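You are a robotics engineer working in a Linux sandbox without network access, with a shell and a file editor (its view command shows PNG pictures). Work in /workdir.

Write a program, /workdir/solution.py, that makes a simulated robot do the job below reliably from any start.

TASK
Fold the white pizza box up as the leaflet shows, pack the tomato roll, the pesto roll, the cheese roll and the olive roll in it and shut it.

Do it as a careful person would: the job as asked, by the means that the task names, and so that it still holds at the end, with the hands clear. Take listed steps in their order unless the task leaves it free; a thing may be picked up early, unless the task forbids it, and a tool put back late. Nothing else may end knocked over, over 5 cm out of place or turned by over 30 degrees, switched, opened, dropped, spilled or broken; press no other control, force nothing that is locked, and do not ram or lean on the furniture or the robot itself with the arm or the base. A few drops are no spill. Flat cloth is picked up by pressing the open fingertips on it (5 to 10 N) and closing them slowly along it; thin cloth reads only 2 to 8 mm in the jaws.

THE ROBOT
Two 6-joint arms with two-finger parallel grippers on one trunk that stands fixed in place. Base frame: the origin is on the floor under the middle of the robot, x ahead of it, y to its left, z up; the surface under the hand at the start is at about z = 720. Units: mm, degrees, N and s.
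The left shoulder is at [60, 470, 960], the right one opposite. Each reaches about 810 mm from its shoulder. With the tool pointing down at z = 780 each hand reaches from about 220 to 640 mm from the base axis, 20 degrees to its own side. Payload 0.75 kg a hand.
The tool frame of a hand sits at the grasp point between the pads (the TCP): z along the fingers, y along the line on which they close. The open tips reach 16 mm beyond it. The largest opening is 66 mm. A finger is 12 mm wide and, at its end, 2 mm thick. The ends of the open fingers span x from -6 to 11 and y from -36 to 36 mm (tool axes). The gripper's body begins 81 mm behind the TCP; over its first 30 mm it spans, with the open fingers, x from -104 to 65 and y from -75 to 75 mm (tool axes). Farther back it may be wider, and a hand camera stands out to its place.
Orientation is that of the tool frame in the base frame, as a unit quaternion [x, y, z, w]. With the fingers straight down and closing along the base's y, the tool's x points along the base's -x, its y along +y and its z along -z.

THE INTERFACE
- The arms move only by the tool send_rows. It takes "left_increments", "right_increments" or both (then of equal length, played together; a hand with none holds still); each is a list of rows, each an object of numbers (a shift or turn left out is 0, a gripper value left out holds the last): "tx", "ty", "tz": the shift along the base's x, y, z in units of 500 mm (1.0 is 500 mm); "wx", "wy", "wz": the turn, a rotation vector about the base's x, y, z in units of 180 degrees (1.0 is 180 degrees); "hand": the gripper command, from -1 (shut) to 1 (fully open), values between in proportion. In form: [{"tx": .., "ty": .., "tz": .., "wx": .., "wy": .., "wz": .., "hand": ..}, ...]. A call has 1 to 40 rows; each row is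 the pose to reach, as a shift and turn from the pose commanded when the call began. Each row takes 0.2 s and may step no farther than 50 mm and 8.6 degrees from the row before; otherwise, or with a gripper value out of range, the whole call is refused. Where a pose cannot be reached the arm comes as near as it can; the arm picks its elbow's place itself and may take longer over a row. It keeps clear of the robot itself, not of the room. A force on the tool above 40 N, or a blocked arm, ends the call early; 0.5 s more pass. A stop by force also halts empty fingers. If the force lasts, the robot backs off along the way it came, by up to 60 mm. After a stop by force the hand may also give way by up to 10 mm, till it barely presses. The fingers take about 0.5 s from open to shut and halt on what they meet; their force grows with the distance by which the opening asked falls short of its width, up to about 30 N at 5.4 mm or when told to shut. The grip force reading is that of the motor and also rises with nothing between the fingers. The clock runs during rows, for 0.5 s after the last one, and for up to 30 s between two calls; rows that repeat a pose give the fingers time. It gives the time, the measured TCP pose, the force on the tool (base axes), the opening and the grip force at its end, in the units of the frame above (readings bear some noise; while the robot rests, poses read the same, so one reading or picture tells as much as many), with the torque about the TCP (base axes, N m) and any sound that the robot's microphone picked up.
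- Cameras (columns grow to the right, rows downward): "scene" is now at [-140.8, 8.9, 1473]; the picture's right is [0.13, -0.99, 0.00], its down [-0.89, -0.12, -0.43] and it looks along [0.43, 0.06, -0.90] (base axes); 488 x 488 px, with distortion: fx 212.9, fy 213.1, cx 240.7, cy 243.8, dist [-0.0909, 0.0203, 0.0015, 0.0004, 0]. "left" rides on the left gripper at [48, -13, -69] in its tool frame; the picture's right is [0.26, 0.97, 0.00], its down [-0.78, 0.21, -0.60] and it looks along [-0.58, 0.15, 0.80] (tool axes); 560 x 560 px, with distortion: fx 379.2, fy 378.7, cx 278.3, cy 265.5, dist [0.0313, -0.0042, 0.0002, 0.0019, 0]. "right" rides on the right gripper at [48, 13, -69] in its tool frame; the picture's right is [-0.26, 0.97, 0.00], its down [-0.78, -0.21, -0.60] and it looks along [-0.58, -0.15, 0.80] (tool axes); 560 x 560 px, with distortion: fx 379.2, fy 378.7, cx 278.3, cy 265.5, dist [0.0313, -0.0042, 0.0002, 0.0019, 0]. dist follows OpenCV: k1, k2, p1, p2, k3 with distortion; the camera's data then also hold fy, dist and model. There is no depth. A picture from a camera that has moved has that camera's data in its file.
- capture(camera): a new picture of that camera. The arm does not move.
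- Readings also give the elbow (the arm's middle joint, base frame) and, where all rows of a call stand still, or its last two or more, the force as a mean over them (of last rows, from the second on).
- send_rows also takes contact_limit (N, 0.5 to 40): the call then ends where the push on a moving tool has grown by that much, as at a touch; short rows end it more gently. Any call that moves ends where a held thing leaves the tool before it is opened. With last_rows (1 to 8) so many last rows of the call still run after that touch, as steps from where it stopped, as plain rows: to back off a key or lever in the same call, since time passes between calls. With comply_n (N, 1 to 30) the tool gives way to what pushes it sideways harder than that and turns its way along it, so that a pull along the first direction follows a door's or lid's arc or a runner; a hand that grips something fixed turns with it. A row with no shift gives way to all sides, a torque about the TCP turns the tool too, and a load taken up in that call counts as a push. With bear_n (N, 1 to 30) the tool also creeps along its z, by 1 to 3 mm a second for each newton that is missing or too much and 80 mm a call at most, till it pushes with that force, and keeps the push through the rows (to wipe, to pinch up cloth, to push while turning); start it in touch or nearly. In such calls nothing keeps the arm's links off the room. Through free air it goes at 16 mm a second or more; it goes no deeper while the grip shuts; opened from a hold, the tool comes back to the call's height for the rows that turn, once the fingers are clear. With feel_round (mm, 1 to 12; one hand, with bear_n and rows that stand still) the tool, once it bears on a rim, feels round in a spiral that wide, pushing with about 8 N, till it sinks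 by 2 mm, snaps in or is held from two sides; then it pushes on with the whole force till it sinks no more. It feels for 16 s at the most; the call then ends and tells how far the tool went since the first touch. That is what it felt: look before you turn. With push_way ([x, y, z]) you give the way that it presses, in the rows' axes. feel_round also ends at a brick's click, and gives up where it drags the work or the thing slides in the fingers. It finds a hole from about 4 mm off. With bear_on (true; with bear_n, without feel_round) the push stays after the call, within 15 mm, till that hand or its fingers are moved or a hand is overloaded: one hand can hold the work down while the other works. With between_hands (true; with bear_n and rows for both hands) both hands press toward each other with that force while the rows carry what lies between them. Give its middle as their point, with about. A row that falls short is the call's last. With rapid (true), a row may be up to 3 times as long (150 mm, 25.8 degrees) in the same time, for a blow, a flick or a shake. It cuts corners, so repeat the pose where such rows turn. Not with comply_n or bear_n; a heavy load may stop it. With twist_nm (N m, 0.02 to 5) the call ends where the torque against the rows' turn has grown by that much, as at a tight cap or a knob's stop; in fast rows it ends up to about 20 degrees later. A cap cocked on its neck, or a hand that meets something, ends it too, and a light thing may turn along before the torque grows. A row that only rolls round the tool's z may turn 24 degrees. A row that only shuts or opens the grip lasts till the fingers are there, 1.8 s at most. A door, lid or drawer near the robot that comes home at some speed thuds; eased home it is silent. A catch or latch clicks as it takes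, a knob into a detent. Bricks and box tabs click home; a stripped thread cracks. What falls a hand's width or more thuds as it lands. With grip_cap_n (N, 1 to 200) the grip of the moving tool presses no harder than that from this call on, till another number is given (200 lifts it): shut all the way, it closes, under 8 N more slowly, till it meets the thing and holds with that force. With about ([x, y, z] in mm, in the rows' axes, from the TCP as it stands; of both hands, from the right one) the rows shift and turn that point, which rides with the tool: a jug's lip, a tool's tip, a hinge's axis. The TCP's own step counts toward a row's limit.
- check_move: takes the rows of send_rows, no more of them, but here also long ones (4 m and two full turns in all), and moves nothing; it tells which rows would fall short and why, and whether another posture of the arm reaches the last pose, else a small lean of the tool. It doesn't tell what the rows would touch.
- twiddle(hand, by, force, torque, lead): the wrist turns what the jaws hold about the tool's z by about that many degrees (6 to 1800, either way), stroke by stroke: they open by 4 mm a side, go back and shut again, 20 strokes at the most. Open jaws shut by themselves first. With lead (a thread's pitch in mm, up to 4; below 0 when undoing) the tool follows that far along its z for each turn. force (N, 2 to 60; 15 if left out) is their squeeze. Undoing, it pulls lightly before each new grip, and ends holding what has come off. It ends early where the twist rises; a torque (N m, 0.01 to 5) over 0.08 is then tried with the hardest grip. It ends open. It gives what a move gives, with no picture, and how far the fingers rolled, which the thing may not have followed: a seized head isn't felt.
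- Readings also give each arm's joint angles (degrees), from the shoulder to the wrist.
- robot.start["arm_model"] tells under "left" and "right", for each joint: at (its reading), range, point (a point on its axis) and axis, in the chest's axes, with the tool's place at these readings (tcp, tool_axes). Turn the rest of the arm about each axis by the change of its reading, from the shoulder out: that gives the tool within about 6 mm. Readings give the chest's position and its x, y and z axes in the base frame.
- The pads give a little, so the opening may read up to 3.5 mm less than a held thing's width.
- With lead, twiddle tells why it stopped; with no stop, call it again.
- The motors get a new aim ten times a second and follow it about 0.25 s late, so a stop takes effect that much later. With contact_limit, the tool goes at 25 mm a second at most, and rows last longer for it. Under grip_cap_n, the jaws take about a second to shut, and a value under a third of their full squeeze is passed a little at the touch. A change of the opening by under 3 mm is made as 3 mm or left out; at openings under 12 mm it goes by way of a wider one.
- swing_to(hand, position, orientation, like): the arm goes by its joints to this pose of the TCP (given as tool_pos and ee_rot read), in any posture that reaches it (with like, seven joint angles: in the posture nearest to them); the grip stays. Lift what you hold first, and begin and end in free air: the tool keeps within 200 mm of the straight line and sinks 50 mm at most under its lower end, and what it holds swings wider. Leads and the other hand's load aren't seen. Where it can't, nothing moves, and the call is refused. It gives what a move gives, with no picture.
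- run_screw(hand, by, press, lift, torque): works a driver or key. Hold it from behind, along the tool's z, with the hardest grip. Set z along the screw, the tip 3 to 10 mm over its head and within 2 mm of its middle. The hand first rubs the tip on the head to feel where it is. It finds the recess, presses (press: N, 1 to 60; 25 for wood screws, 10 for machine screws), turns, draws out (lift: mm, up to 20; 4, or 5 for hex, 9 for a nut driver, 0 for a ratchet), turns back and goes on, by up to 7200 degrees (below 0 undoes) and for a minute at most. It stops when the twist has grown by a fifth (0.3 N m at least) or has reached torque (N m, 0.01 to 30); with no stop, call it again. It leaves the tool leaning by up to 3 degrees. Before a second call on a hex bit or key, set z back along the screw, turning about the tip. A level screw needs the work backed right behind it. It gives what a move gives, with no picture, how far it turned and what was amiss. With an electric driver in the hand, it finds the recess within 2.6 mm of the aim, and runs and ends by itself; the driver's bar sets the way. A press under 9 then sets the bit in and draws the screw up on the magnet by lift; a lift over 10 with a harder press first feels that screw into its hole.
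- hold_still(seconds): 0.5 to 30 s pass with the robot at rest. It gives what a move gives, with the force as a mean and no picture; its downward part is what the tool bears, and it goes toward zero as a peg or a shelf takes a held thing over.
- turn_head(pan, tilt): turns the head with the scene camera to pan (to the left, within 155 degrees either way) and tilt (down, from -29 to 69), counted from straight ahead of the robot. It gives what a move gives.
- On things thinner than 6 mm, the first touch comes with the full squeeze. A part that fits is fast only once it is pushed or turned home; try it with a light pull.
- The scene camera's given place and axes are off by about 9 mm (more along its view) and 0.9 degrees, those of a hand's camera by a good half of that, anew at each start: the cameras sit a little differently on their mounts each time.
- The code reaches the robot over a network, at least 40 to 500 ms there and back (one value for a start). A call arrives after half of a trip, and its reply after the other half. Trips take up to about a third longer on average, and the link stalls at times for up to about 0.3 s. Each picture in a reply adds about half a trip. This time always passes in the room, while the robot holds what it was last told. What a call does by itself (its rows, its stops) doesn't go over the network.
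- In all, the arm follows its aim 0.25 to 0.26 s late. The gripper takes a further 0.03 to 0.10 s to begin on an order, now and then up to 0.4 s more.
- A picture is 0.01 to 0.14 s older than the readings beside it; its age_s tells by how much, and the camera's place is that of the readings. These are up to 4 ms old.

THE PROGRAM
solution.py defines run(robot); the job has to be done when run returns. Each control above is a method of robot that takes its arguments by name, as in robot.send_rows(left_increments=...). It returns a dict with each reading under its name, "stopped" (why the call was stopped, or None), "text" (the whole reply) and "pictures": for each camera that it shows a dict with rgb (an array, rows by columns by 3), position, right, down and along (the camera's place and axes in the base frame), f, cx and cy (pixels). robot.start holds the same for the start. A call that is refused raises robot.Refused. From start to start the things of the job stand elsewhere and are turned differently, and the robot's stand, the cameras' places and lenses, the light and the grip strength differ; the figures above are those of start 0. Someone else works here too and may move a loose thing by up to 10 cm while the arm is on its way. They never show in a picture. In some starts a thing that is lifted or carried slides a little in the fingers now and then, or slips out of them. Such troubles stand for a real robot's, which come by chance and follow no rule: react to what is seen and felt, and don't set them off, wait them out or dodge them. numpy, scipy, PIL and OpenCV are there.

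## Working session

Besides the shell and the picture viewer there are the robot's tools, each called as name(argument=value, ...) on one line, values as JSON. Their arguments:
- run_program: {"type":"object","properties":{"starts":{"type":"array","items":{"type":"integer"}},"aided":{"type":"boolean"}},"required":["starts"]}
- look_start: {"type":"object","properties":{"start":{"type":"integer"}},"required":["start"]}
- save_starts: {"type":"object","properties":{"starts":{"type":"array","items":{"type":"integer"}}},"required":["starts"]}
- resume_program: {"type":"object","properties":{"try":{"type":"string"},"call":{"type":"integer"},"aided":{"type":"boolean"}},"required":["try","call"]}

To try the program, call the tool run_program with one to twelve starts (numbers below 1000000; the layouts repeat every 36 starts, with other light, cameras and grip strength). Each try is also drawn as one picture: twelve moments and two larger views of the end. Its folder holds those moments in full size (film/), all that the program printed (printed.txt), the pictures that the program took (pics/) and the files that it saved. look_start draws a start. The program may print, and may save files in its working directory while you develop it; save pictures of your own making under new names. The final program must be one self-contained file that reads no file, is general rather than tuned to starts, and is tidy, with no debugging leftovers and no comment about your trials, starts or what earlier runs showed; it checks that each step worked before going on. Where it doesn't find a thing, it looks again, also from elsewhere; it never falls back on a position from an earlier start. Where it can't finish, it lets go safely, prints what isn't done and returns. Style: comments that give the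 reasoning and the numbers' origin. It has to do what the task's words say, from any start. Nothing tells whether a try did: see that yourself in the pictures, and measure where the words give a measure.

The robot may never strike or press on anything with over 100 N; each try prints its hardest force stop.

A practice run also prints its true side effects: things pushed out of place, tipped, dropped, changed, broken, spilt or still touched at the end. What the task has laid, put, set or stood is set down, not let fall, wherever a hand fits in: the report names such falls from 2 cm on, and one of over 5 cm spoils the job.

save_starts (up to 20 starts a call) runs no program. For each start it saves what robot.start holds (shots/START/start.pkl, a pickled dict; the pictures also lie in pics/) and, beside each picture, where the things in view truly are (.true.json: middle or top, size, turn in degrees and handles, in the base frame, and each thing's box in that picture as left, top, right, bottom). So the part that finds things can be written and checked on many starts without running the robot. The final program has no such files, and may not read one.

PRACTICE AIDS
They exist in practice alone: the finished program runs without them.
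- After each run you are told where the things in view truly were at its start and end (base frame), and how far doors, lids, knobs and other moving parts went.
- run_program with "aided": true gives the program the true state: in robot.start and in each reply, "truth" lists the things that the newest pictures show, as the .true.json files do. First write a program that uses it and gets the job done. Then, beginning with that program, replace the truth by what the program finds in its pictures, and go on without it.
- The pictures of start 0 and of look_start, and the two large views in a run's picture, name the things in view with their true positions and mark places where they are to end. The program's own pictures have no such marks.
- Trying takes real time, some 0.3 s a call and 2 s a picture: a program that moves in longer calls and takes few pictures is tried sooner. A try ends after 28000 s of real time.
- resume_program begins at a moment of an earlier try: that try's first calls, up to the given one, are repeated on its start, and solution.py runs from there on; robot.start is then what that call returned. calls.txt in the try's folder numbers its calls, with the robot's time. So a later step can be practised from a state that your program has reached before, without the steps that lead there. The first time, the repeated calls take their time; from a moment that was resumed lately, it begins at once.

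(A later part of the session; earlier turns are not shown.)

```bash
cd /workdir && cat src/e_job.py
```

```text
# ----------------------------------------------------------------------------------- the job

# To start a flap: mm behind its crease, degrees of tilt off the table, and the grip in N.
NIPS = ((12, 0.7, 15), (12, 0.3, 17), (10, 1.0, 13))
# The double front wall is a narrow wedge, and pulls the sides upright by their ears.
LOCKED = {'front wall': 90, 'wall top': 82, 'inner wall': 98,
          **{name: 89.5 for name in PANELS if name.endswith(('side', 'ear'))}}
UNROLLED = {'front wall': 50, 'wall top': 38, 'inner wall': 68}  # how it rests if its tabs won't hold
SHUT = {'back wall': 90, 'lid': 90, 'lid flap': 90}
SPRUNG = {'back wall': 52, 'lid': 52, 'lid flap': 70}  # how the creases rest if the lid won't hold
SLOTS = ((40, 38), (-40, 38), (40, -32), (-40, -32))  # (u, v) of the rolls in the box


class Job(Bench):
    """The folds. A crease springs back to three fifths of its deepest bend, 88 degrees at most."""

    attempt = 0  # counts the repeats of a stroke
    level = 0  # by how much the right hand's height reads too high at the front wall

    def fold(self, name, enough, work, stroke, *creases):
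        """Repeat a stroke until the crease is seen to rest at enough degrees."""
        for self.attempt in range(8):
            if self.box.angles[name] >= enough * (1 - 0.015 * self.attempt):
                return
            with suppress(Astray):
                self.slide(self.spot_for(work))
                stroke(name)
                self.look(self.left, name, *creases)
        if self.box.angles[name] < 0.85 * enough:
            raise GiveUp(f'the {name} does not stay folded')

    def expect(self, name, angle):
        self.box = self.box.but(angles={name: angle})

    def astride(self, name, way, tilt, out, height, gap, tip):
        """The hand across a crease on the table, tilted inward, with its inner (-1) or outer (1)
        fingertip so far out from the crease and so high over the table."""
        (origin, axes), (sense, along, lean) = self.box.crease(name), way
        return at(origin + axes @ [out, along, height - CARD / 2],
                  axes @ rx(lean) @ ry(-tilt) @ rz(-90 * sense) @ DOWN, tip * sense * gap)

    def nip(self, name):
        """Start a flat flap: one finger stands behind its crease, the other takes it by its cut
        edge, and the hand rocks up on the first."""
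        arm, angle, top = self.left, self.box.angles[name], 32
        # Both fingers hold by friction alone, so a repeat tries another balance between them.
        behind, clear, squeeze = NIPS[self.attempt % len(NIPS)]
        force = 20  # the joints' friction reads as up to 25 N more, and the robot stops at 40
        width, down = ray(angle) @ [PANELS[name].width, CARD / 2], -force * UP
        behind = min(behind, WIDE - width - 5)
        held, gap, shut = width + behind, min(WIDE, width + behind + 7), width - 5

        def standing(way, tilt, out, gap):
            return self.astride(name, way, tilt, out, CARD, gap, -1)

        def tip(which):
            origin, axes = self.box.crease(name)
            return (arm.tip(which * way[0]) - origin) @ axes

        def rock(tilts):
            return {arm: [(standing(way, tilt, out, held), shut, down) for tilt in tilts]}

        way = arm.choose(product((1, -1), (0, -15, -30, 30), [0]),
                         lambda w: [arm.above(standing(w, 0, -behind, gap), 24)]
                         + [standing(w, tilt, -behind, held) for tilt in np.linspace(0, top, 8)],
                         lambda w: abs(w[1]) / 15)
        self.land(arm, lambda: standing(way, 0, -behind, gap), gap, force)
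        # Rocking onto the outer finger shows at what tilt both of them bear.
        out, _, inner_height = tip(-1)
        self.go(arm, self.astride(name, way, -6, out + gap - 0.3, 0, gap, 1), push=down, degrees=3, rest=1)
        level = np.clip(np.degrees((tip(1)[2] - inner_height) / gap), -4.5, -1)
        # That finger would stick on the table, so it closes in a little above it. But its rounded
        # tip gets a full hold on the cut edge only when it has gone right down again.
        self.go(arm, standing(way, level + clear, out, gap), push=down, degrees=3, rest=1)
        self.go(arm, standing(way, level + clear, out, held), opening=shut, grip_cap_n=8, push=down, rest=4)
        out, held = tip(-1)[0], arm.gap
        self.play(rock([level - 0.7] * (3 if angle < 4 else 0) + [*span(level + clear, 2, 1.8)]))
        self.play(rock(span(2, top, 1.8)), grip_cap_n=squeeze)  # now the inner finger bears the whole push
        self.wait(2)
        gaps = np.linspace(arm.gap, min(WIDE, arm.gap + 12), 5)[1:]
        self.play({arm: [(standing(way, top, out, g), g, part * down)
                         for g, part in zip(gaps, (0.5, 0.2, 0, 0))]})
        self.go(arm, moved(arm.goal, 8 * UP), moved(arm.goal, 70 * UP), mm=12, free=True)

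    def sweep(self, name):
        """Get one finger under a started side and push it right over, to 158 degrees."""
        arm, start, width, goal = self.left, self.box.angles[name], PANELS[name].width, 158
        side = np.sign(PANELS[name].crease[0])

        def pose(way, angle, shift=(0, 0)):
            if angle <= 90:  # the finger's inner face bears on the flap's edge
                point = ray(angle) @ [width, CARD / 2], np.clip(width * ray(angle)[1] - 14, 4, width - 11.5)
            else:  # and then its end on the flap's face
                point = (width - 13) * ray(angle) + CARD / 2 * ray(angle - 90) + [0, CARD / 2]
            return self.astride(name, way, np.interp(angle, [90, 160], [-6, -8]), *np.add(point, shift), gap(angle), 1)

        def gap(angle):
            return np.interp(angle, [30, 90], [56, 40])

        def waypoint(angle, share=1):
            out, up = (np.interp(angle, [start, start + 25, 100, 140], [0, 2, 4, 8]) * ray(angle + 90)
                       - np.interp(angle, [40, 60, 80, 110, 130], [2, 1, 4, 4, 0]) * ray(angle))
            return pose(way, angle), gap(angle), share * self.box.crease(name)[1] @ [out, 0, up]

        # The side pushes back with up to 15 N. The nearer to the holding hand that push passes,
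        # the less it turns the blank.
        self.hold(self.right, np.clip(-2 * self.box.spot[2] - 30 * side, -60, 40 - 32 * side), -135, force=16)
        way = arm.choose(product((1, -1), side * np.arange(-65, 11, 15), -side * np.array([0, 12, 24])),
                         lambda w: [pose(w, a) for a in np.linspace(start, goal, 8)],
                         lambda w: side * w[1] / 2 + abs(w[2]) / 6)
        self.hover(arm, lambda: pose(way, start, (8, 75)), gap(start))
        self.go(arm, pose(way, start, (8, 0)), free=True)
        self.go(arm, pose(way, start), push=waypoint(start)[2], mm=4)
        self.play({arm: [waypoint(angle) for angle in span(start, goal, 5)]})
        self.wait(14)  # the crease creeps while it is held
        self.play({arm: [waypoint(angle, (angle - 112) / (goal - 112)) for angle in span(goal, 112, 11)]})
        self.go(arm, pose(way, 90, (12, 3)), pose(way, 90, (12, 67)), mm=12, free=True)
        self.expect(name, 86)
        for end in ('front', 'back'):  # they have met the front and back walls, and bent back a little
            self.expect(name.replace('side', end + ' ear'), -10)

    def bend(self, name, grip, goal, aims, away=None):
        """Pinch a raised flap grip mm from its crease and turn it to goal degrees and back.

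        The hand comes from away, or else from the flap's end; aim is its angle to that end.
        """
        arm, start, rest = self.left, self.box.angles[name], min(88, 0.6 * goal)

        def pose(way, angle):
            (sense, aim), (origin, axes) = way, self.box.crease(name)
            axes = axes @ ry(-angle)
            if away is not None:
                aim *= np.sign(away @ axes[:, 1])
            return at(origin + grip * axes[:, 0], axes @ rz(aim) @ [[0, 0, -1], [-sense, 0, 0], [0, sense, 0]])

        def back(way, angle):
            return -50 * pose(way, angle)[1][:, 2] if away is None else away

        way = arm.choose(product((1, -1), aims),
                         lambda w: [moved(pose(w, start), back(w, start))]
                         + [pose(w, angle) for angle in np.linspace(start, goal, 12)]
                         + [moved(pose(w, rest), back(w, rest))], lambda w: abs(w[1] - aims[0]) / 2)
        self.pinch(arm, lambda: pose(way, start), back(way, start))
        self.go(arm, *(pose(way, angle) for angle in span(start, goal, 6)), mm=30, rest=1)
        self.wait(6)
        self.go(arm, *(pose(way, angle) for angle in span(goal, rest, 6)), mm=30)
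        self.grip(arm, 22, rest=1)
        self.go(arm, moved(arm.goal, back(way, rest)), free=True)
        self.expect(name, rest)

    def get_ready(self):
        self.survey_box()
        self.survey_board()
        for arm in self.arms:
            self.calibrate(arm)
            self.park(arm)
        self.find_table_edge()

    def board_reach(self):
        """How far the board reaches from its middle along y."""
        return 100 * abs(ray(self.board[2])).sum()

    def make_room(self):
        self.look_at_board()
        if self.board[1] + self.board_reach() > BOARD_LIMIT + 10:
            x = max(np.clip(self.board[0], 380, 405), self.edge + 100)
            self.slide_board(np.array([x, BOARD_LIMIT - self.board_reach(), self.board[2]]))
        self.park(self.right)

    def raise_sides(self):
        self.look(self.left)
        for side in ('far', 'near'):
            name = side + ' side'
            self.fold(name, 10, 'start ' + name, self.nip)
            self.fold(name, 83, name, self.sweep, side + ' front ear', side + ' back ear')
            self.withdraw(self.right)

    def turn_in_ears(self):
        def stroke(name):
            # The right hand holds the far corner of the inner wall for the near ears, and so on.
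            self.hold(self.right, 70 if 'near' in name else -55, -175, 30)
            self.bend(name, 42, 158, (90, 80, 100, 70, 110), 65 * UP)

        for side, end in product(('near', 'far'), ('front', 'back')):
            self.fold(f'{side} {end} ear', 82, 'ears', stroke)
        self.withdraw(self.right)

    def start_inner_wall(self):
        self.fold('inner wall', 11, 'ears', self.nip)

    def roll_front(self):
        """Lift the front wall from below, roll it over the ears and pinch it together."""
        arm, bent = self.right, self.box.angles['inner wall']

        def face(wall, top, inner, distance):
            return outer_face(-1, (51.1, 6.9, distance), (wall, top, inner))

        def press(wall, top, inner, distance, gap, push, below=0):
            return face(wall, top, inner, distance) - [0, below], 40, gap, push

        def straddle(top, inner, distance, height, force):
            """The rear finger on the inner wall, the front one against the front wall."""
            point = face(88, top, inner, distance)
            return point, bearing(point - [-97, height]), np.hypot(*(point - [-97, height])), (0, -force)

        def waypoints(way, steps):
            spin, side_lean = way
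            return [(self.across(np.add(point, [0, self.level]), spin, lean, side_lean * max(0, 1 - lean / 46), gap),
                     gap, rz(self.box.spot[2]) @ [0, *push]) for point, lean, gap, push in steps]

        # Each step: the rear fingertip's (v, z), the lean, the opening and the push along (v, z).
        edge = face(0, 0, bent, 49.5)
        under = min(edge[1] - 3, 9)
        # With more lean than this so low down, the hand's body would come onto the rolls.
        lift = [(edge - [12, under], 33, 0, (0, 0)), (edge - [-3, under], 33, 0, (0, 0))]
        lift += [press(wall, 6, bent + 10, 42, 0, ray(55 - wall), share * under)
                 for wall, share in ((8, 1), (16, 1), (25, 0.9), (35, 0.7), (45, 0.4))]
        lift += [press(58, 6, bent + 10, 36, 0, (1, -1)), press(72, 6, bent + 10, 25, 10, (2, -2.5)),
                 press(82, 6, bent + 8, 17, 20, (2, -4)), press(89, 6, bent + 6, 15, 30, (1.5, -4))]
        over = [press(90, 25, 35, 13, 34, (2.5, -6)), press(90, 50, 35, 13, 34, (0, -9)),
                press(90, 70, 35, 13, 34, (-1.5, -11))]
        # Of two creases the one with more torque gives way. That has to be the wall top's, so once
        # it is started the finger backs up to a shorter lever. It gets past the ears only while the
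        # front wall stands between 87 and 91 degrees, so the wall is rocked through that range.
        crease = [press(90, 55, 25, 13, 28, (0, -2)), press(90, 50, 20, 9, 22, (1, -1)),
                  press(90, 65, 30, 9, 25, (1, -9))]
        crease += [press(wall, 88, 35, 9, 32, (0, -16)) for wall in (90, 96, 80, 94, 86)]
        tuck = [straddle(90, 25, 16, 27, 5), straddle(94, 35, 24, 25, 4), straddle(95, 46, 32, 21, 3),
                straddle(95, 54, 40, 14, 3), ((-66, 12), 0, 30, (0, -2))]

        sprung = self.box.angles['front wall'] > 30
        if sprung:  # the front finger rights the wall again, while the rear one passes over it
            lift, over = [((v, 68), 40, 50, (0, 0)) for v in (-105, -60)], over[-1:]

        self.hold(self.left, -5, 54)
        self.look(arm)
        way = arm.choose(product((0, 180), (0, 10, 20)),
                         lambda w: [pose for pose, *_ in waypoints(w, lift + over + tuck)], lambda w: w[1] / 3)
        if not sprung:  # the lever needs the height more exactly than the camera gives it
            self.land(arm, lambda: self.across((-112, CARD + 1), way[0], 36), 0, 3)
            self.level = np.clip(arm.tip()[2] - TABLE - CARD - 1, -10, 10)
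            self.go(arm, self.across((-140, 45), way[0], 36), free=True)
        self.hover(arm, lambda: moved(waypoints(way, lift)[0][0], 60 * UP), lift[0][2])
        self.go(arm, waypoints(way, lift)[0][0], free=True)
        self.trace(arm, waypoints(way, lift[1:]))
        self.trace(arm, waypoints(way, over), mm=3)
        for _ in range(3):
            self.trace(arm, waypoints(way, crease), mm=1.5)
            if not self.trace(arm, waypoints(way, tuck))['stopped']:  # else it has jammed on the ears
                break
        for gap, height in ((26, 11), (20, 10), (14, 9), (0, 8)):
            middle = -95.5 + max(gap, 10) / 2, height + self.level
            self.go(arm, self.across(middle, way[0], 0, way[1]), opening=gap, rest=2)
        self.box = self.box.but(angles=LOCKED)
        return way

    def seat_front(self, way):
        """Work the inner wall's tabs to their slots, from a pinch low on the double wall."""
        def rock(cap):
            self.grip(arm, 0, cap, rest=3)
            for lean in (-3, -6, 0):
                self.go(arm, self.across((-90.5, 8 + self.level), way[0], lean, way[1]), push=-4 * UP, rest=2)

        arm = self.right
        for cap in (6, 2.5):
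            self.grip(arm, 0, cap, rest=5)
        for _ in range(5):
            rock(200)
            if arm.gap < 10:  # that is, three layers of card
< truncated lines 272-294 >
...: self.across((-90.5, 8), way[0], 0, way[1]), 70 * UP)
                self.seat_front(way)
                self.press_front()
                for arm in self.arms:
                    self.withdraw(arm)
                if self.clicks:
                    self.look(self.left)
                    break
                self.look(self.left, 'front wall', 'inner wall', or_else=UNROLLED)
        if self.box.angles['front wall'] < 80:
            raise GiveUp('the front wall does not lock')
        self.box = self.box.but(angles=LOCKED)

    def lift_lid(self, name):
        """Get under the lid's started flap and raise the back wall, which then rests a third up."""
        arm, bent = self.left, self.box.angles['lid flap']
        start = self.box.angles[name]

        def face(wall, lid, flap, distance):
            return outer_face(1, (51, 178, distance), (wall, lid, flap))

        edge = face(start, 0, bent, 41.5)
        under = min(edge[1] - 3, 9)
        steps = [(edge + [12, -under], 40), (edge + [-5, -under], 40)]
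        steps += [(face(wall, min(wall, 8), bent + 2, distance) - [0, share * under], np.interp(wall, [10, 50], [40, 55]))
                  for wall, share, distance in ((4, 1, 38), (10, 1, 38), (18, 1, 38), (28, 0.8, 38), (38, 0.5, 38),
                                                (48, 0.2, 34), (58, 0, 26), (68, 0, 14), (78, 0, 1), (86, 0, 1), (92, 0, 1))
                  if wall > start]

        def poses(spin):
            return [self.across(point, spin, -lean) for point, lean in steps]

        self.take_front()
        spin = arm.choose((0, 180), poses)
        self.hover(arm, lambda: moved(poses(spin)[0], 70 * UP), 0)
        self.go(arm, poses(spin)[0], free=True)
        self.go(arm, poses(spin)[1], mm=5)
        self.go(arm, *poses(spin)[2:], mm=12)
        self.wait(6)
        self.go(arm, *(moved(arm.goal, rz(self.box.spot[2]) @ [0, v, z]) for v, z in ((60, 10), (130, 5), (170, 5))))
        self.expect(name, 34)

    def raise_back(self):
        self.fold('lid flap', 10, 'front wall', self.nip)
        self.fold('back wall', 24, 'back wall', self.lift_lid, 'lid', 'lid flap')

    def fold_lid_flaps(self):
        def wing(name):
            self.take_front()
            self.bend(name, 33, 164, (60, 65), 75 * self.box.crease('lid flap')[1][:, 0])
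            self.expect('lid flap', 0)  # the hand has brushed it back

        def flap(name):
            self.take_front()
            self.look(self.left, name, 'back wall')
            self.bend(name, 16, 130, (0, 15, -15, 30, -30))

        for name in ('far wing', 'near wing'):
            self.fold(name, 84, name, wing, 'back wall')
        self.fold('lid flap', 70, 'rolls', flap)
        self.park(self.left)
        self.withdraw(self.right)

    def rolls_in(self, view, spot, reach, height):
        """The middle of the underside of each roll that lies on a surface of this height."""
        def surface(top):
            on_board, in_box = ((abs((top[:2] - where[:2]) @ rz(where[2])[:2, :2]) < BOARD_HALF).all()
                                for where in (self.board, self.box.spot))
            return BOARD_HEIGHT if on_board else CARD if in_box else 0

        tops = find_rolls(view, place(spot, [0, 0, height + ROLL_HEIGHT]), reach, 0.31 if height else 0.4)
        return [top - ROLL_HEIGHT * UP for _, top in tops if surface(top) == height]

    def packed_rolls(self):
        self.look(self.right)
        return self.rolls_in(self.shoot(self.right), self.box.spot, 150, CARD)

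    def loose_rolls(self):
        """The rolls on the table, else those on the board; sought farther afield if there are none."""
        def found(view, spot, reach):
            return self.rolls_in(view, spot, reach, 0) + self.rolls_in(view, spot, reach, BOARD_HEIGHT)

        rolls = found(self.look_at_board(), self.board, 260)
        for spot in (self.board, (self.board + self.box.spot) / 2):
            for view in self.views(self.right, place(spot, [0, 0, 0]), 0 if rolls else 3):
                rolls = rolls or found(view, spot, 320)
        return rolls

    def move_roll(self, source, slot, others):
        """Carry a roll to (u, v) in the box, past the other rolls; tells if it was set down."""
        arm, target = self.right, place(self.box.spot, [*slot, CARD + 1])
        rim = np.array([[*ROLL_RADIUS * ray(k), ROLL_HEIGHT] for k in range(0, 360, 15)])
        solid = np.vstack([self.box.cloud(1), board_edges(self.board)[0]]
                          + [other + rim for other in others])
        solid = solid[solid[:, 2] > TABLE + CARD + 3]

        def around(point, heading, lean, height=0):
            """The hand round a roll, its lower corner 3.5 mm above the roll's underside."""
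            axes = rz(arm.heading(point) + heading) @ ry(-lean) @ DOWN
            sink = 8.5 - 6 * ray(lean)[1]
            return at(point + (12 + height) * UP + axes[:, 2] * sink / ray(lean)[0], axes)

        @cache
        def cramp(end, heading, lean):
            """How awkward a grasp is at the source (0) or the target (1), and how near to things."""
            position, axes = pose = around((source, target)[end], heading, lean)
            apart = solid - (position + OPEN_HAND @ axes.T)[:, None]
            room = np.hypot(*apart[apart[..., 2] > -2][:, :2].T).min(initial=12)
            return arm.strain([pose, moved(pose, 65 * UP)]) + abs(heading) / 10 + (12 - room) ** 2

        # The hand keeps its lean on the way, so that the roll stays level.
        spins = range(-150, 151, 10)
        heading, lean = min(product(range(-90, 91, 10), range(0, 36, 5)),
                            key=lambda w: cramp(1, *w) + min(cramp(0, k, w[1]) for k in spins) + w[1] / 3)
        over_box = around(target, heading, lean, 62)
        spin = arm.choose(spins, lambda k: line(around(source, k, lean, 54), over_box, 40, 15),
                          lambda k: cramp(0, k, lean))
        self.move_to(arm, around(source, spin, lean, 65))
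        for reach in (25, 10):  # it may be moved while the hand is on its way
            near = [top for _, top in find_rolls(self.shoot(arm), source + ROLL_HEIGHT * UP, 60)
                    if np.hypot(*(top - source)[:2]) < reach]
            if not near:
                self.rise(arm, 40)
                raise Astray
            source = near[0] - ROLL_HEIGHT * UP
            self.go(arm, around(source, spin, lean, 25), free=True)
        self.feel_down(arm, around(source, spin, lean, 7.5))
        self.go(arm, around(source, spin, lean), mm=5, free=True)
        # Dough keeps a dent from 7 N on, and the grip overshoots a little as it touches.
        self.grip(arm, 0, 3.5, rest=6)
        carry = ((around(source, spin, lean, TABLE + 66 - source[2]), 15), (over_box, 20),
                 (around(target, heading, lean, 12), 15), (around(target, heading, lean), 4))
        for pose, mm in carry:
            if arm.gap > ROLL_RADIUS * 1.5:
                self.go(arm, pose, mm=mm, free=mm > 4, carrying=True, grip_cap_n=5)
        set_down = arm.gap > ROLL_RADIUS * 1.5
        self.grip(arm, 62, 3.5)
        self.rise(arm)
        return set_down

    def pack(self):
        set_down, tries = [], 0  # (u, v) of the rolls that were set down in the box

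        def in_box(roll):
            return ((roll - place(self.box.spot, [0, 0, 0])) @ rz(self.box.spot[2]))[:2]

        for _ in range(12):
            packed = self.packed_rolls()
            # A roll that has slipped and fallen into the box is taken up again and set down.
            packed.sort(key=lambda roll: -min((np.hypot(*(in_box(roll) - spot)) for spot in set_down), default=0))
            tries = tries + 1 if len(packed) > len(set_down) else 0
            if tries > 2:
                set_down = list(map(in_box, packed))
            fallen = len(packed) > len(set_down)
            rolls = packed if fallen else (self.loose_rolls() if len(packed) < len(ROLLS) else [])
            if not rolls:
                break
            others = packed[1:] if fallen else packed + rolls[1:]

            def crowding(slot):
                return sum(max(0, 66 - np.hypot(*(in_box(roll) - slot))) for roll in others)

            slot = min((np.add(slot, shift) for slot in SLOTS for shift in product((0, -10, 10), repeat=2)),
                       key=crowding)
            with suppress(Astray):
                if self.move_roll(rolls[0], slot, others):
                    set_down.append(slot)
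        if len(packed) < len(ROLLS):
            raise GiveUp(f'only {len(packed)} of the rolls are in the box')

    def close_lid(self):
        """The left hand pushes the lid over; the right one holds the box, then guides the flap in."""
        left, right, bent, lead = self.left, self.right, max(self.box.angles['lid'], 0), 0
        start = self.box.angles['back wall'] + bent

        def face(angle, distance):  # the back wall turns until it is upright, and then the lid
            return outer_face(1, (51, distance), (min(angle - bent, 90), max(angle - 90, bent)))

        def brace(angle):
            """One finger presses the lid near its crease, the other backs the back wall."""
            v, z = [95.5, 35] - face(angle, 50)
            return face(angle, 50) + [0, lead], bearing([v, -z]), np.hypot(v, z)

        def pushing(spin, point, lean, gap):
            return self.across(point, spin, -lean, gap=-gap), gap, NO_PUSH

        def horn(point, corner=-1):
            """The right hand with the upper (1) or lower (-1) corner of its fingers' ends at (v, z)."""
            return self.across(point - corner * 6 * ray(42), horn_spin, 42)

        def on_flap(angle, flap):
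            """On the flap's outside, 25 mm from its crease or else just over the front wall."""
            root, point = (outer_face(1, (51, 178, d), (90, angle - 90, flap)) for d in (1, 25))
            return horn(point + (root - point) * max(0, 67 - point[1]) / (root[1] - point[1]), 1)

        def lower(*angles, guided=False):
            """The soft wrist trails by up to 10 mm under the creases' load, so it is led by that."""
            nonlocal lead
            for angle in angles:
                guide = {right: [(on_flap(angle - 2, 101), 40, NO_PUSH)]} if guided else {}
                if self.play({left: [pushing(spin, *brace(angle))], **guide})['stopped']:
                    raise Astray  # the lid has jammed, and forcing it would unfold its flap
                miss = TABLE + face(angle, 50)[1] - left.tip(-ray(spin)[0])[2]
                lead = np.clip(lead + 0.7 * miss, -14, 3)

        # Once the lid's own crease is broken, only a push close to it brings the back wall along.
        lever = 166 if bent < 25 else 45
        steps = [(face(start, lever) + 25 * ray(start - 90) + [25, 0], 50, 0),
                 (face(start, lever) + 8 * ray(start - 90), 50, 0), (face(start + 8, lever), 50, 0)]
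        steps += [(face(angle, min(distance, lever)), lean, gap) for angle, distance, lean, gap in (
            (52, 166, 50, 0), (62, 160, 50, 0), (72, 150, 50, 0), (84, 135, 50, 0), (96, 118, 50, 0),
            (108, 95, 50, 25), (120, 70, 46, 50), (132, 53, 42, 66), (144, 50, 40, 66), (155, 50, 38, 62))
            if angle > start + 8]
        horn_spin = right.choose((90, -90), lambda k: [self.across((-86, z), k, 42) for z in (58, 110)])
        self.land(right, lambda: horn([-91, 54]), 40, 8)
        spin = left.choose((0, 180), lambda k: [pushing(k, *step)[0] for step in steps + [brace(180)]])
        first, behind = pushing(spin, *steps[0])[0], rz(self.box.spot[2]) @ [0, 30, 0]
        self.move_to(left, moved(first, behind + 130 * UP), 0)
        self.go(left, moved(first, behind + 10 * UP), first, free=True)
        with suppress(Astray):
            if self.trace(left, [pushing(spin, *step) for step in steps[1:]], mm=10)['stopped']:
                raise Astray
            self.go(right, horn([-91, 64]), horn([-135, 76]), mm=8)
            lower(156, 158, 160, 160)
            # The flap rests short of a right angle, and needs 7 degrees more than one to clear the wall.
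            flaps = np.linspace(max(self.box.angles['lid flap'] - 30, 30), 101, 8)
            self.go(right, moved(on_flap(158, flaps[0]), -0.6 * behind), free=True)
            self.go(right, *(on_flap(158, flap) for flap in flaps), mm=6)
            lower(160, 162, 164, 166, 168, 170, 172, 173, guided=True)
            self.go(right, horn([-115, 66]), mm=8)
            lower(175, 177, 179)
            # On its way onto the lid the hand also tips in a flap that has landed on the wall.
            self.go(right, horn([-115, 76]), horn([-74, 70]), mm=8)
            self.go(right, horn([-74, 53]), mm=4)
            self.go(right, right.goal, push=-8 * UP, rest=2)
            self.wait(10)
        # The hands leave on ways that would also clear a lid that springs up again.
        self.box = self.box.but(angles=SPRUNG)
        self.rise(left, 110)
        self.park(left)
        self.go(right, *(moved(right.goal, v * behind + z * UP) for v, z in ((-0.2, 13), (-2.5, 57))), mm=6)
        self.park(right)

    def shut(self):
        for _ in range(4):
            with suppress(Astray):
                self.slide(self.spot_for('rolls'))
                self.look(self.left, 'back wall', 'lid', 'lid flap')
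                self.close_lid()
                # Open or shut, the box has much the same outline; but the rolls show only in an
                # open one. The round print on the lid may pass for one of them.
                middle = place(self.box.spot, [0, 0, CARD + ROLL_HEIGHT])
                if not any(len(find_rolls(view, middle, 130)) > 1 for view in self.views(self.right, middle, 2)):
                    self.box = self.box.but(angles=SHUT)
                self.look(self.left, 'lid', 'back wall', 'lid flap')
            if self.box.angles['back wall'] + self.box.angles['lid'] > 172:
                return
        raise GiveUp('the lid does not stay shut')

    def put_board_back(self):
        if self.board_home is None:
            return
        clear = self.board_home[1] + self.board_reach() + 130
        if self.box.spot[1] < clear:
            self.slide(np.array([self.box.spot[0], clear + 10, self.box.spot[2]]))
        self.park(self.left)
        self.slide_board(self.board_home)

    def steps(self):
        return (self.get_ready, self.make_room, self.raise_sides, self.turn_in_ears, self.start_inner_wall,
                self.lock_front, self.raise_back, self.fold_lid_flaps, self.pack, self.shut, self.put_board_back)


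def run(robot):
    job = Job(robot)
    try:
        for step in job.steps():
            step()
        print('The box is folded, packed and shut.')
    except (GiveUp, Astray, robot.Refused) as reason:
        print(f'Not done, from "{step.__name__.replace("_", " ")}" on: {reason}')
    for arm in job.arms:
        with suppress(GiveUp, robot.Refused):
            job.withdraw(arm)
```

```bash
cd /workdir && cat src/b_see.py src/c_food.py
```

```text
# ----------------------------------------------------------------------------------- the box

CARD = 3.0  # its thickness; the creases turn about the middle of it


def mirrored(half):
    return half + [(-u, v) for u, v in half[::-1]]


def panel_table():
    """name: (parent, a point of its crease, the way out from the crease, convex outline).

    All in the flat blank's own axes, as measured in close pictures of it: from the middle of
    the floor, v towards the lid and u to the right of that, which is away from the robot.
    """
    def strip(parent, half_width, crease, end):
        outline = mirrored([(half_width, crease), (half_width, end)])
        return parent, (0, crease), 90 * np.sign(end), outline

    panels = {'floor': (None, (0, 0), 0, mirrored([(99, -94), (99, 94)])),
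              'front wall': strip('floor', 100, -94, -145.1),
              'wall top': strip('front wall', 95.5, -145.1, -152),
              'inner wall': strip('wall top', 95.5, -152, -201.5),
              'back wall': strip('floor', 99, 94, 145),
              'lid': strip('back wall', 94.3, 145, 323),
              'lid flap': ('lid', (0, 323), 90, mirrored([(88, 323), (79, 364.5)]))}
    side = [(99, -91), (150.2, -91), (150.2, 91), (99, 91)]
    ear = [(102.2, 90.7), (148.2, 90.7), (148.2, 129), (140, 150), (102.2, 150)]
    wing = [(94.3, 149.5), (105, 152.5), (120, 166.5), (137, 194), (137, 298), (94.3, 315)]
    for name, s in (('far', 1), ('near', -1)):
        panels[name + ' side'] = 'floor', (s * 99, 0), 90 - s * 90, np.array(side) * [s, 1]
        panels[name + ' wing'] = 'lid', (s * 94.3, 285), 90 - s * 90, np.array(wing) * [s, 1]
        for end, e in (('front', -1), ('back', 1)):
            outline = np.array(ear) * [s, e]
            panels[f'{name} {end} ear'] = name + ' side', (s * 127, e * 90.7), e * 90, outline
    return panels


class Panel:
    """One stiff piece of the card, with points along its rim and all over it."""

    def __init__(self, parent, crease, way_out, outline):
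        self.parent, self.crease, self.way_out = parent, np.array([*crease, 0.0]), way_out
        corners = np.array(outline, float)
        ends = np.roll(corners, -1, 0)
        lengths = np.linalg.norm(ends - corners, axis=1)
        normals = (ends - corners)[:, ::-1] * [1, -1] / lengths[:, None]
        self.normals = normals * np.sign(((corners - corners.mean(0)) * normals).sum(1))[:, None]
        self.limits = (corners * self.normals).sum(1)
        rim = [[*(a + (b - a) * t), 0, *normal, 0]
               for a, b, normal, length in zip(corners, ends, self.normals, lengths) if length > 8
               for t in np.linspace(3 / length, 1 - 3 / length, max(2, int(length / 5)))]
        self.rim, self.outward = np.hsplit(np.array(rim), 2)
        self.width = ((corners - crease) @ ray(way_out)).max()
        low, high = corners.min(0), corners.max(0)
        grid = np.mgrid[low[0]:high[0]:22, low[1]:high[1]:22, 0:1].reshape(3, -1).T
        self.inside = grid[self.holds(grid)]

    def holds(self, points, margin=0.0):
        return (points[:, :2] @ self.normals.T <= self.limits + margin).all(1)


PANELS = {name: Panel(*shape) for name, shape in panel_table().items()}
for piece in PANELS.values():
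    piece.cut = ~np.any([other.holds(piece.rim + piece.outward, 0.1) for other in PANELS.values()], 0)


class Box:
    """The box's spot (x, y, yaw) and the angles of its creases, 0 when flat."""

    def __init__(self, spot, angles=()):
        self.spot = np.array(spot, float)
        self.angles = {**dict.fromkeys(PANELS, 0.0), **dict(angles)}

    def but(self, spot=None, angles=()):
        return Box(self.spot if spot is None else spot, {**self.angles, **dict(angles)})

    def frames(self):
        """name: (shift, axes) that take the flat blank's points to where that panel is now."""
        frames = {None: (place(self.spot, [0, 0, CARD / 2]), rz(self.spot[2]))}
        for name, panel in PANELS.items():
            shift, axes = frames[panel.parent]
            if self.angles[name]:
                folded = axes @ rz(panel.way_out) @ ry(-self.angles[name]) @ rz(-panel.way_out)
                shift, axes = shift + (axes - folded) @ panel.crease, folded
            frames[name] = shift, axes
        return frames

    def crease(self, name):
        """A point of a crease, and axes there: x out along the unfolded flap, z out of its inside."""
        panel = PANELS[name]
        shift, axes = self.frames()[panel.parent]
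        return shift + axes @ panel.crease, axes @ rz(panel.way_out)

    def cloud(self, every=3):
        """Points all over the card, with every so many of those along the rims."""
        frames = self.frames()
        return np.vstack([frames[name][0] + np.vstack([panel.rim[::every], panel.inside]) @ frames[name][1].T
                          for name, panel in PANELS.items()])

    def edges(self, eye):
        """The rim points that, seen from eye, have white card on one side only.

        Gives for each its panel's number and, on the flat blank, the point, the way to the dark
        side and the way along the rim.
        """
        frames, found = self.frames(), []
        for k, (name, panel) in enumerate(PANELS.items()):
            shift, axes = frames[name]
            local_eye = axes.T @ (eye - shift)
            sight = local_eye - panel.rim
            sight /= np.linalg.norm(sight, axis=1)[:, None]
            face, along = np.sign(local_eye[2]) * UP, np.cross(panel.outward, UP)
            # Rims that no crease joins to another panel show their brown cut, if they face the eye.
            brown = panel.cut & ((sight * panel.outward).sum(1) > 0.4)
            # An upright outer face may get its light from the table alone, and then looks like wood.
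            white = (local_eye[2] > 0 or axes[2, 2] < -0.5) & (brown | (abs(sight[:, 2]) > 0.08))
            same = np.ones((len(sight), 1))
            found += [np.c_[k * same, panel.rim + face * CARD / 2, panel.outward - np.outer(brown, face),
                            along, panel.outward, brown, 0 * same][white],
                      np.c_[k * same, panel.rim - face * CARD / 2, face * same,
                            along, -face * same, brown, same][brown]]
        found = np.vstack(found)
        owner, (flat, dark, along, off) = found[:, 0].astype(int), np.hsplit(found[:, 1:13], 4)
        brown, rear = found[:, 13:].T > 0
        beside, hidden, backed = self.points(owner, flat + 2 * off), False, False
        for k, (name, panel) in enumerate(PANELS.items()):
            shift, axes = frames[name]
            local_eye, sight = axes.T @ (eye - shift), (beside - eye) @ axes
            depth = -local_eye[2] / np.where(sight[:, 2] == 0, 1e-9, sight[:, 2])
            hit = (owner != k) & (depth > 0) & panel.holds(local_eye + sight * depth[:, None], 1.5)
            hidden, backed = hidden | hit & (depth < 1), backed | hit
        # A cut's rear rim shows only against white card, a face's rim only against its cut or wood.
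        seen = ~hidden & np.where(rear, backed, brown | ~backed)
        return owner[seen], flat[seen], dark[seen], along[seen]

    def points(self, owner, flat):
        frames = self.frames()
        shifts, axes = (np.array([frames[name][k] for name in PANELS]) for k in (0, 1))
        return shifts[owner] + np.einsum('nij,nj->ni', axes[owner], flat)


def outer_face(end, lengths, angles):
    """(v, z) on the card's outside, so far along each panel before (-1) or behind (1) the floor."""
    total = np.cumsum(angles)
    v, z = [94, CARD / 2] + ray(total) @ lengths + CARD / 2 * ray(total[-1] - 90)
    return np.array([end * v, z])


def carried_by(name):
    """The numbers of a panel and of those that hang on it."""
    family = {name}
    for other, panel in PANELS.items():
        if panel.parent in family:
            family.add(other)
    return [k for k, other in enumerate(PANELS) if other in family]


# ------------------------------------------------------------------------------------ seeing

def camera_of(picture):
    u, _, v = np.linalg.svd(np.array([picture['right'], picture['down'], picture['along']]).T)
    return np.array(picture['position'], float), u @ v


class View:
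    """A picture with its lens, and the place of its camera."""

    def __init__(self, picture, arm=None):
        self.rgb = picture['rgb'].astype(np.float32)
        self.lens = [picture[key] for key in ('f', 'fy', 'cx', 'cy')] + list(picture['dist'][:4])
        self.told = self.camera = camera_of(picture)
        if arm:
            self.side, self.q = arm.side, arm.q.copy()
            self.camera = self.corrected(arm.errors)
        smooth = cv2.GaussianBlur(self.rgb, (0, 0), 0.8)
        red, green, blue = np.moveaxis(smooth, 2, 0)
        # The robot is the only large black thing over the table.
        dark = (smooth.max(2) < 0.36 * np.percentile(smooth.max(2), 90)).astype(np.uint8)
        size = 11 if arm else 3
        dark = cv2.morphologyEx(dark, cv2.MORPH_OPEN, np.ones((size, size)))
        self.open = cv2.dilate(dark, np.ones((size + 2, size + 2))) == 0
        # Wood and the card's brown cut have about half as much blue as red, whatever the shade;
        # the board has three fifths as much green as red, the table four fifths.
        self.white = (blue - 0.5 * red) / 100
        self.reddish = (red - green) / (red + 20) / 0.2
        self.bright = np.log(green + 20)

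    def corrected(self, errors):
        """The hand camera's place, given the errors of its arm."""
        (read, read_axes), (true, axes) = forward(self.side, self.q), forward(self.side, self.q + errors[:6])
        return (true + axes @ (read_axes.T @ (self.told[0] - read) + errors[6:9]),
                axes @ turn(errors[9:]) @ read_axes.T @ self.told[1])

    def pixels(self, points, camera=None):
        centre, axes = camera or self.camera
        fx, fy, cx, cy, k1, k2, p1, p2 = self.lens
        x, y, z = np.moveaxis((points - centre) @ axes, -1, 0)
        x, y = x / np.maximum(z, 5), y / np.maximum(z, 5)
        r = np.minimum(x * x + y * y, 3)  # beyond the picture's corners the lens model fails
        radial = 1 + k1 * r + k2 * r * r
        return np.stack([fx * (x * radial + 2 * p1 * x * y + p2 * (r + 2 * x * x)) + cx,
                         fy * (y * radial + 2 * p2 * x * y + p1 * (r + 2 * y * y)) + cy], -1)

    def sample(self, image, pixels):
        """The image at the nearest pixels; 0 outside it."""
        padded = np.pad(image, [(1, 1)] * 2 + [(0, 0)] * (image.ndim - 2))
        index = np.clip(pixels + 1.5, 0, len(padded) - 1).astype(int)
        return padded[index[..., 1], index[..., 0]]

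    def normals(self, points, outward, along):
        """Pixels of edge points, and the edge's outward normal in the picture."""
        pixels = self.pixels(points)
        across = (self.pixels(points + along) - pixels)[:, ::-1] * [1, -1]
        across *= np.sign((across * (self.pixels(points + outward) - pixels)).sum(1))[:, None]
        return pixels, across / (np.linalg.norm(across, axis=1)[:, None] + 1e-9)

    def slopes(self, image, blur):
        """The way in which the image falls; every clear edge counts the same, as about 1."""
        smooth = cv2.GaussianBlur(image, (0, 0), blur)
        slopes = -np.dstack(np.gradient(smooth)[::-1]) * blur * 2.5 / 0.35
        slopes /= np.maximum(1, np.linalg.norm(slopes, axis=2))[..., None]
        return slopes * self.open[..., None]

    def search(self, image, edges, spot, reach, turns, step):
        """Slide and turn a thing's edges (points, outward, along) to where the image falls off."""
        middle, best = place(spot, [0, 0, 0]), (-np.inf, spot)
        pixel = np.linalg.norm(middle - self.camera[0]) / self.lens[0]
        slopes = self.slopes(image, max(1.2, 0.65 * step / pixel))
        shifts = np.mgrid[-reach:reach + 1:step, -reach:reach + 1:step, 0:1].reshape(3, -1).T
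        points, outward, along = (e[::len(e) // 150 + 1] for e in edges)
        for angle in turns:
            axes = rz(angle)
            turned = middle + (points - middle) @ axes.T
            normals = self.normals(turned, outward @ axes.T, along @ axes.T)[1]
            score = (self.sample(slopes, self.pixels(turned + shifts[:, None])) * normals).sum(2).mean(1)
            best = max(best, (score.max(), spot + [*shifts[score.argmax(), :2], angle]), key=lambda b: b[0])
        return best

    def align(self, box):
        """Turn the camera, by up to 13 degrees, to where the box's outline fits the picture best."""
        centre, axes = self.camera
        points, outward, along = (e[::len(e) // 150 + 1] for e in self.box_edges(box))
        turns = turn(np.mgrid[-13:13.1, -13:13.1, -10:10.1:2.5].reshape(3, -1).T)
        pixels = self.pixels((points - centre) @ axes @ turns, (0, np.eye(3)))
        normals = self.normals(points, outward, along)[1]
        score = (self.sample(self.slopes(self.white, 5), pixels) * normals).sum((1, 2))
        self.camera = centre, axes @ turns[score.argmax()]

    def nearest_edges(self, image, pixels, normals, reach):
        """Where the image falls most steeply near each pixel, along its normal, and if it does."""
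        steps = np.arange(-reach - 1, reach + 1.1, 0.5)
        probes = pixels[:, None] + normals[:, None] * steps[:, None]
        values = map_coordinates(image, [probes[..., 1], probes[..., 0]], order=1, mode='nearest')
        fall = (values[:, :-2] - values[:, 2:]) * self.sample(self.open, probes[:, 1:-1])
        k = (fall * np.exp(-0.5 * (steps[1:-1] / reach) ** 2))[:, 1:-1].argmax(1) + 1
        before, peak, after = (fall[np.arange(len(k)), k + i] for i in (-1, 0, 1))
        vertex = 0.5 * (before - after) / np.minimum(before - 2 * peak + after, -1e-6)
        return pixels + normals * (steps[1:-1][k] + 0.5 * np.clip(vertex, -1, 1))[:, None], peak > 0.06

    def box_edges(self, box, edges=None):
        """The box's visible edges in the base frame: points, outward and along."""
        owner, flat, outward, along = edges or box.edges(self.camera[0])
        points = box.points(owner, flat)
        return points, box.points(owner, flat + outward) - points, box.points(owner, flat + along) - points

    def scan(self, box, name):
        """The box with that angle of a crease at which its flap's edges show best."""
        slopes = self.slopes(self.white, 1)

        def score(trial):
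            owner, *_ = edges = trial.edges(self.camera[0])
            pixels, normals = self.normals(*self.box_edges(trial, edges))
            # Rims of two panels that fall on one edge of the picture have to share it.
            twice = ((np.linalg.norm(pixels[:, None] - pixels, axis=2) < 9) & (owner[:, None] != owner)
                     & (normals @ normals.T > 0.9)).any(1)
            # An edge that is in plain view and doesn't show counts against the angle, and so
            # does a difference from what is expected.
            falls = [(self.sample(slopes, pixels + k * normals) * normals).sum(1) for k in np.linspace(-3, 3, 5)]
            marks = np.max(falls, 0) - 0.3 * self.sample(self.open, pixels)
            return (marks / (1 + twice)).sum() - abs(trial.angles[name] - box.angles[name]) / 10

        return max((box.but(angles={name: angle}) for angle in range(-21, 97, 3)), key=score)

    def fit(self, box, creases=(), reaches=(9, 5, 3), doubt=40, slack=1):
        """Fit the box's spot, which may be off by doubt mm, and these creases to the nearest edges.

        The camera may be off by slack times 1.5 mm and 0.3 degrees. Gives the box, the edges
        found (points, pixels, normals), and for each panel how many were found and looked for.
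        """
        start, first_camera = box, self.camera
        # The other folded creases get a little play, lest their errors shift the spot.
        loose = [name for name, angle in box.angles.items() if name not in creases
                 and (angle or box.angles[PANELS[name].parent or name])]
        spread = np.r_[doubt, doubt, doubt / 3, slack * np.repeat([1.5, 0.3], 3),
                       [15] * len(creases), [2] * len(loose)]

        def guess(x):
            angles = {name: start.angles[name] + change for name, change in zip([*creases, *loose], x[9:])}
            return start.but(start.spot + x[:3], angles), (first_camera[0] + x[3:6], turn(x[6:9]) @ first_camera[1])

        def misses(x):
            trial, camera = guess(x)
            return ((self.pixels(trial.points(owner, flat), camera) - found) * normals).sum(1)

        x = np.zeros(len(spread))
        for reach in reaches:
            edges = box.edges(self.camera[0])
            pixels, normals = self.normals(*self.box_edges(box, edges))
            in_view = self.sample(self.open, pixels)
            found, good = self.nearest_edges(self.white, pixels, normals, reach)
            owner, flat, found, normals = (e[good & in_view] for e in (edges[0], edges[1], found, normals))
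            for _ in range(3):
                # Far misses are other edges. Neighbours err alike, so each counts as 2.5 px off.
                weight = 0.4 / np.sqrt(1 + (misses(x) / max(0.6, reach / 5)) ** 2)
                x = least_squares(lambda x: np.r_[weight * misses(x), x / spread], x, max_nfev=2).x
            box, self.camera = guess(x)
        close = abs(misses(x)) < 1.5
        counts = np.array([np.bincount(o, minlength=len(PANELS)) for o in (owner[close], edges[0][in_view])])
        self.camera = first_camera
        return box, (box.points(owner, flat)[close], found[close], normals[close]), counts

    def vagueness(self, box, creases):
        """How far off a fit to this view would leave the spot and the creases, in mm and degrees."""
        owner, flat, *_ = edges = box.edges(self.camera[0])
        pixels, normals = self.normals(*self.box_edges(box, edges))
        trials = ([box.but(box.spot + step) for step in np.eye(3)]
                  + [box.but(angles={name: box.angles[name] + 1}) for name in creases])
        # Raised flaps stand less surely than what lies on the table.
        weight = np.where(box.points(owner, flat)[:, 2] < TABLE + 8, 0.4, 0.2) * self.sample(self.open, pixels)
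        j = weight * [((self.pixels(trial.points(owner, flat)) - pixels) * normals).sum(1) for trial in trials]
        return np.sqrt(np.trace(np.linalg.inv(j @ j.T + 0.01 * np.eye(len(j)))))

    def locate(self, start, creases, reach):
        """The share of the box's edges that show, and the box, found within reach mm of start."""
        turns = np.linspace(-1, 1, 9 + reach // 10) * reach / 4
        spot = self.search(self.white, self.box_edges(start), start.spot, reach, turns, 4 + reach / 30)[1]
        box = self.fit(start.but(spot))[0]
        for name in creases:
            box = self.scan(box, name)
        box, _, (found, sought) = self.fit(box, creases)
        box = start.but(box.spot, {name: box.angles[name] for name in creases})
        for panels in map(carried_by, creases[:1]):
            if found[panels].sum() < max(5, 0.5 * sought[panels].sum()):
                return 0, box
        return found.sum() / max(66, sought.sum()), box

    def from_above(self, middle, reach, step):
        """Points of the level plane through middle, rows along x, and their colours."""
        grid = middle + np.moveaxis(np.mgrid[-reach:reach:step, -reach:reach:step, 0:1][..., 0], 0, 2)
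        pixels = self.pixels(grid).astype(np.float32)
        return grid, cv2.remap(self.rgb, pixels, None, cv2.INTER_LINEAR)


# ----------------------------------------------------------------------- the board and rolls

BOARD_HALF, BOARD_HEIGHT = (95.0, 100.0), 12.0
ROLL_RADIUS, ROLL_HEIGHT = 26.5, 20.0
ROLLS = ('tomato', 'pesto', 'cheese', 'olive')


def board_edges(spot):
    """Points along the board's rim, with the ways outward and along."""
    rim = np.array([(np.array([[half, t, BOARD_HEIGHT], [1, 0, 0], [0, 1, 0]]) @ rz(90 * k).T).ravel()
                    for k, half in enumerate(2 * BOARD_HALF) for t in range(-88, 89, 8)])
    return place(spot, rim[:, :3]), rim[:, 3:6] @ rz(spot[2]).T, rim[:, 6:] @ rz(spot[2]).T


def find_board(view, near, reach):
    """How clearly the board shows, and its spot; it is so square that its yaw may be 90 degrees off."""
    # It is redder than the table. Whatever is less red than most of the picture counts as table.
    spot, table = np.array([*near[:2], 0.0]), np.median(view.reddish[view.open])
    image = 1.4 * np.clip(view.reddish, table, 2.2)
    score, spot = view.search(image, board_edges(spot), spot, reach, range(-90, 90, 5), 6)
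    # Its grain and the shadows are as strong as its rim, but soft.
    image = 6 * np.clip(view.reddish, table - 0.2, 2.2)
    image -= cv2.GaussianBlur(image, (0, 0), 4)
    turns = np.add.outer((0, 90), np.linspace(-3, 3, 5)).ravel()
    return score, view.search(image, board_edges(spot), spot, 70, turns, 2.5)[1]


def find_rolls(view, middle, reach, least=0.31):
    """The rolls whose tops are level with middle: (filling, the middle of the top).

    A spiral scores 0.4 to 0.7, less if it is partly hidden. Corners score up to 0.27, and
    round things such as folds of cloth up to 0.36.
    """
    grid, rgb = view.from_above(middle, reach, 1.0)
    # On a spiral all edges face its middle. Doubled angles make dark and light edges alike.
    smooth = cv2.GaussianBlur(np.log(rgb + 20), (0, 0), 0.8)
    slope = np.gradient(smooth, axis=0) + 1j * np.gradient(smooth, axis=1)
    facing = (slope ** 2).sum(2) / ((abs(slope) ** 2).sum(2) + 0.04 ** 2)
    x, y = np.mgrid[-27:28, -27:28]
    radius = np.hypot(x, y)
    ring = (radius > 3) & (radius < ROLL_RADIUS)
    kernel = np.exp(2j * np.arctan2(y, x)) * ring / ring.sum()
    score = sum(cv2.filter2D(part(facing), -1, part(kernel), borderType=cv2.BORDER_CONSTANT)
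                for part in (np.real, np.imag))
    rolls = []
    while score.max() > least:
        top = grid[np.unravel_index(score.argmax(), score.shape)]
        distance = np.linalg.norm(grid - top, axis=2)
        colours = rgb[distance < 19] + 1
        if np.percentile(colours[:, 0] / colours[:, 2], 80) > 1.1:  # dough has more red than blue
            rolls.append((filling(colours), top))
        score[distance < 45] = 0
    return sorted(rolls, key=lambda roll: ROLLS.index(roll[0]))


def filling(colours):
    """Which roll has these colours on its top: green, black, red or only yellow with the dough."""
    red, green, _ = colours.T
    if np.percentile(green / red, 85) > 1.08:
        return 'pesto'
    if np.percentile(red, 15) < 0.55 * np.percentile(red, 90):
        return 'olive'
    return 'tomato' if np.percentile(green / red, 15) < 0.55 else 'cheese'
```

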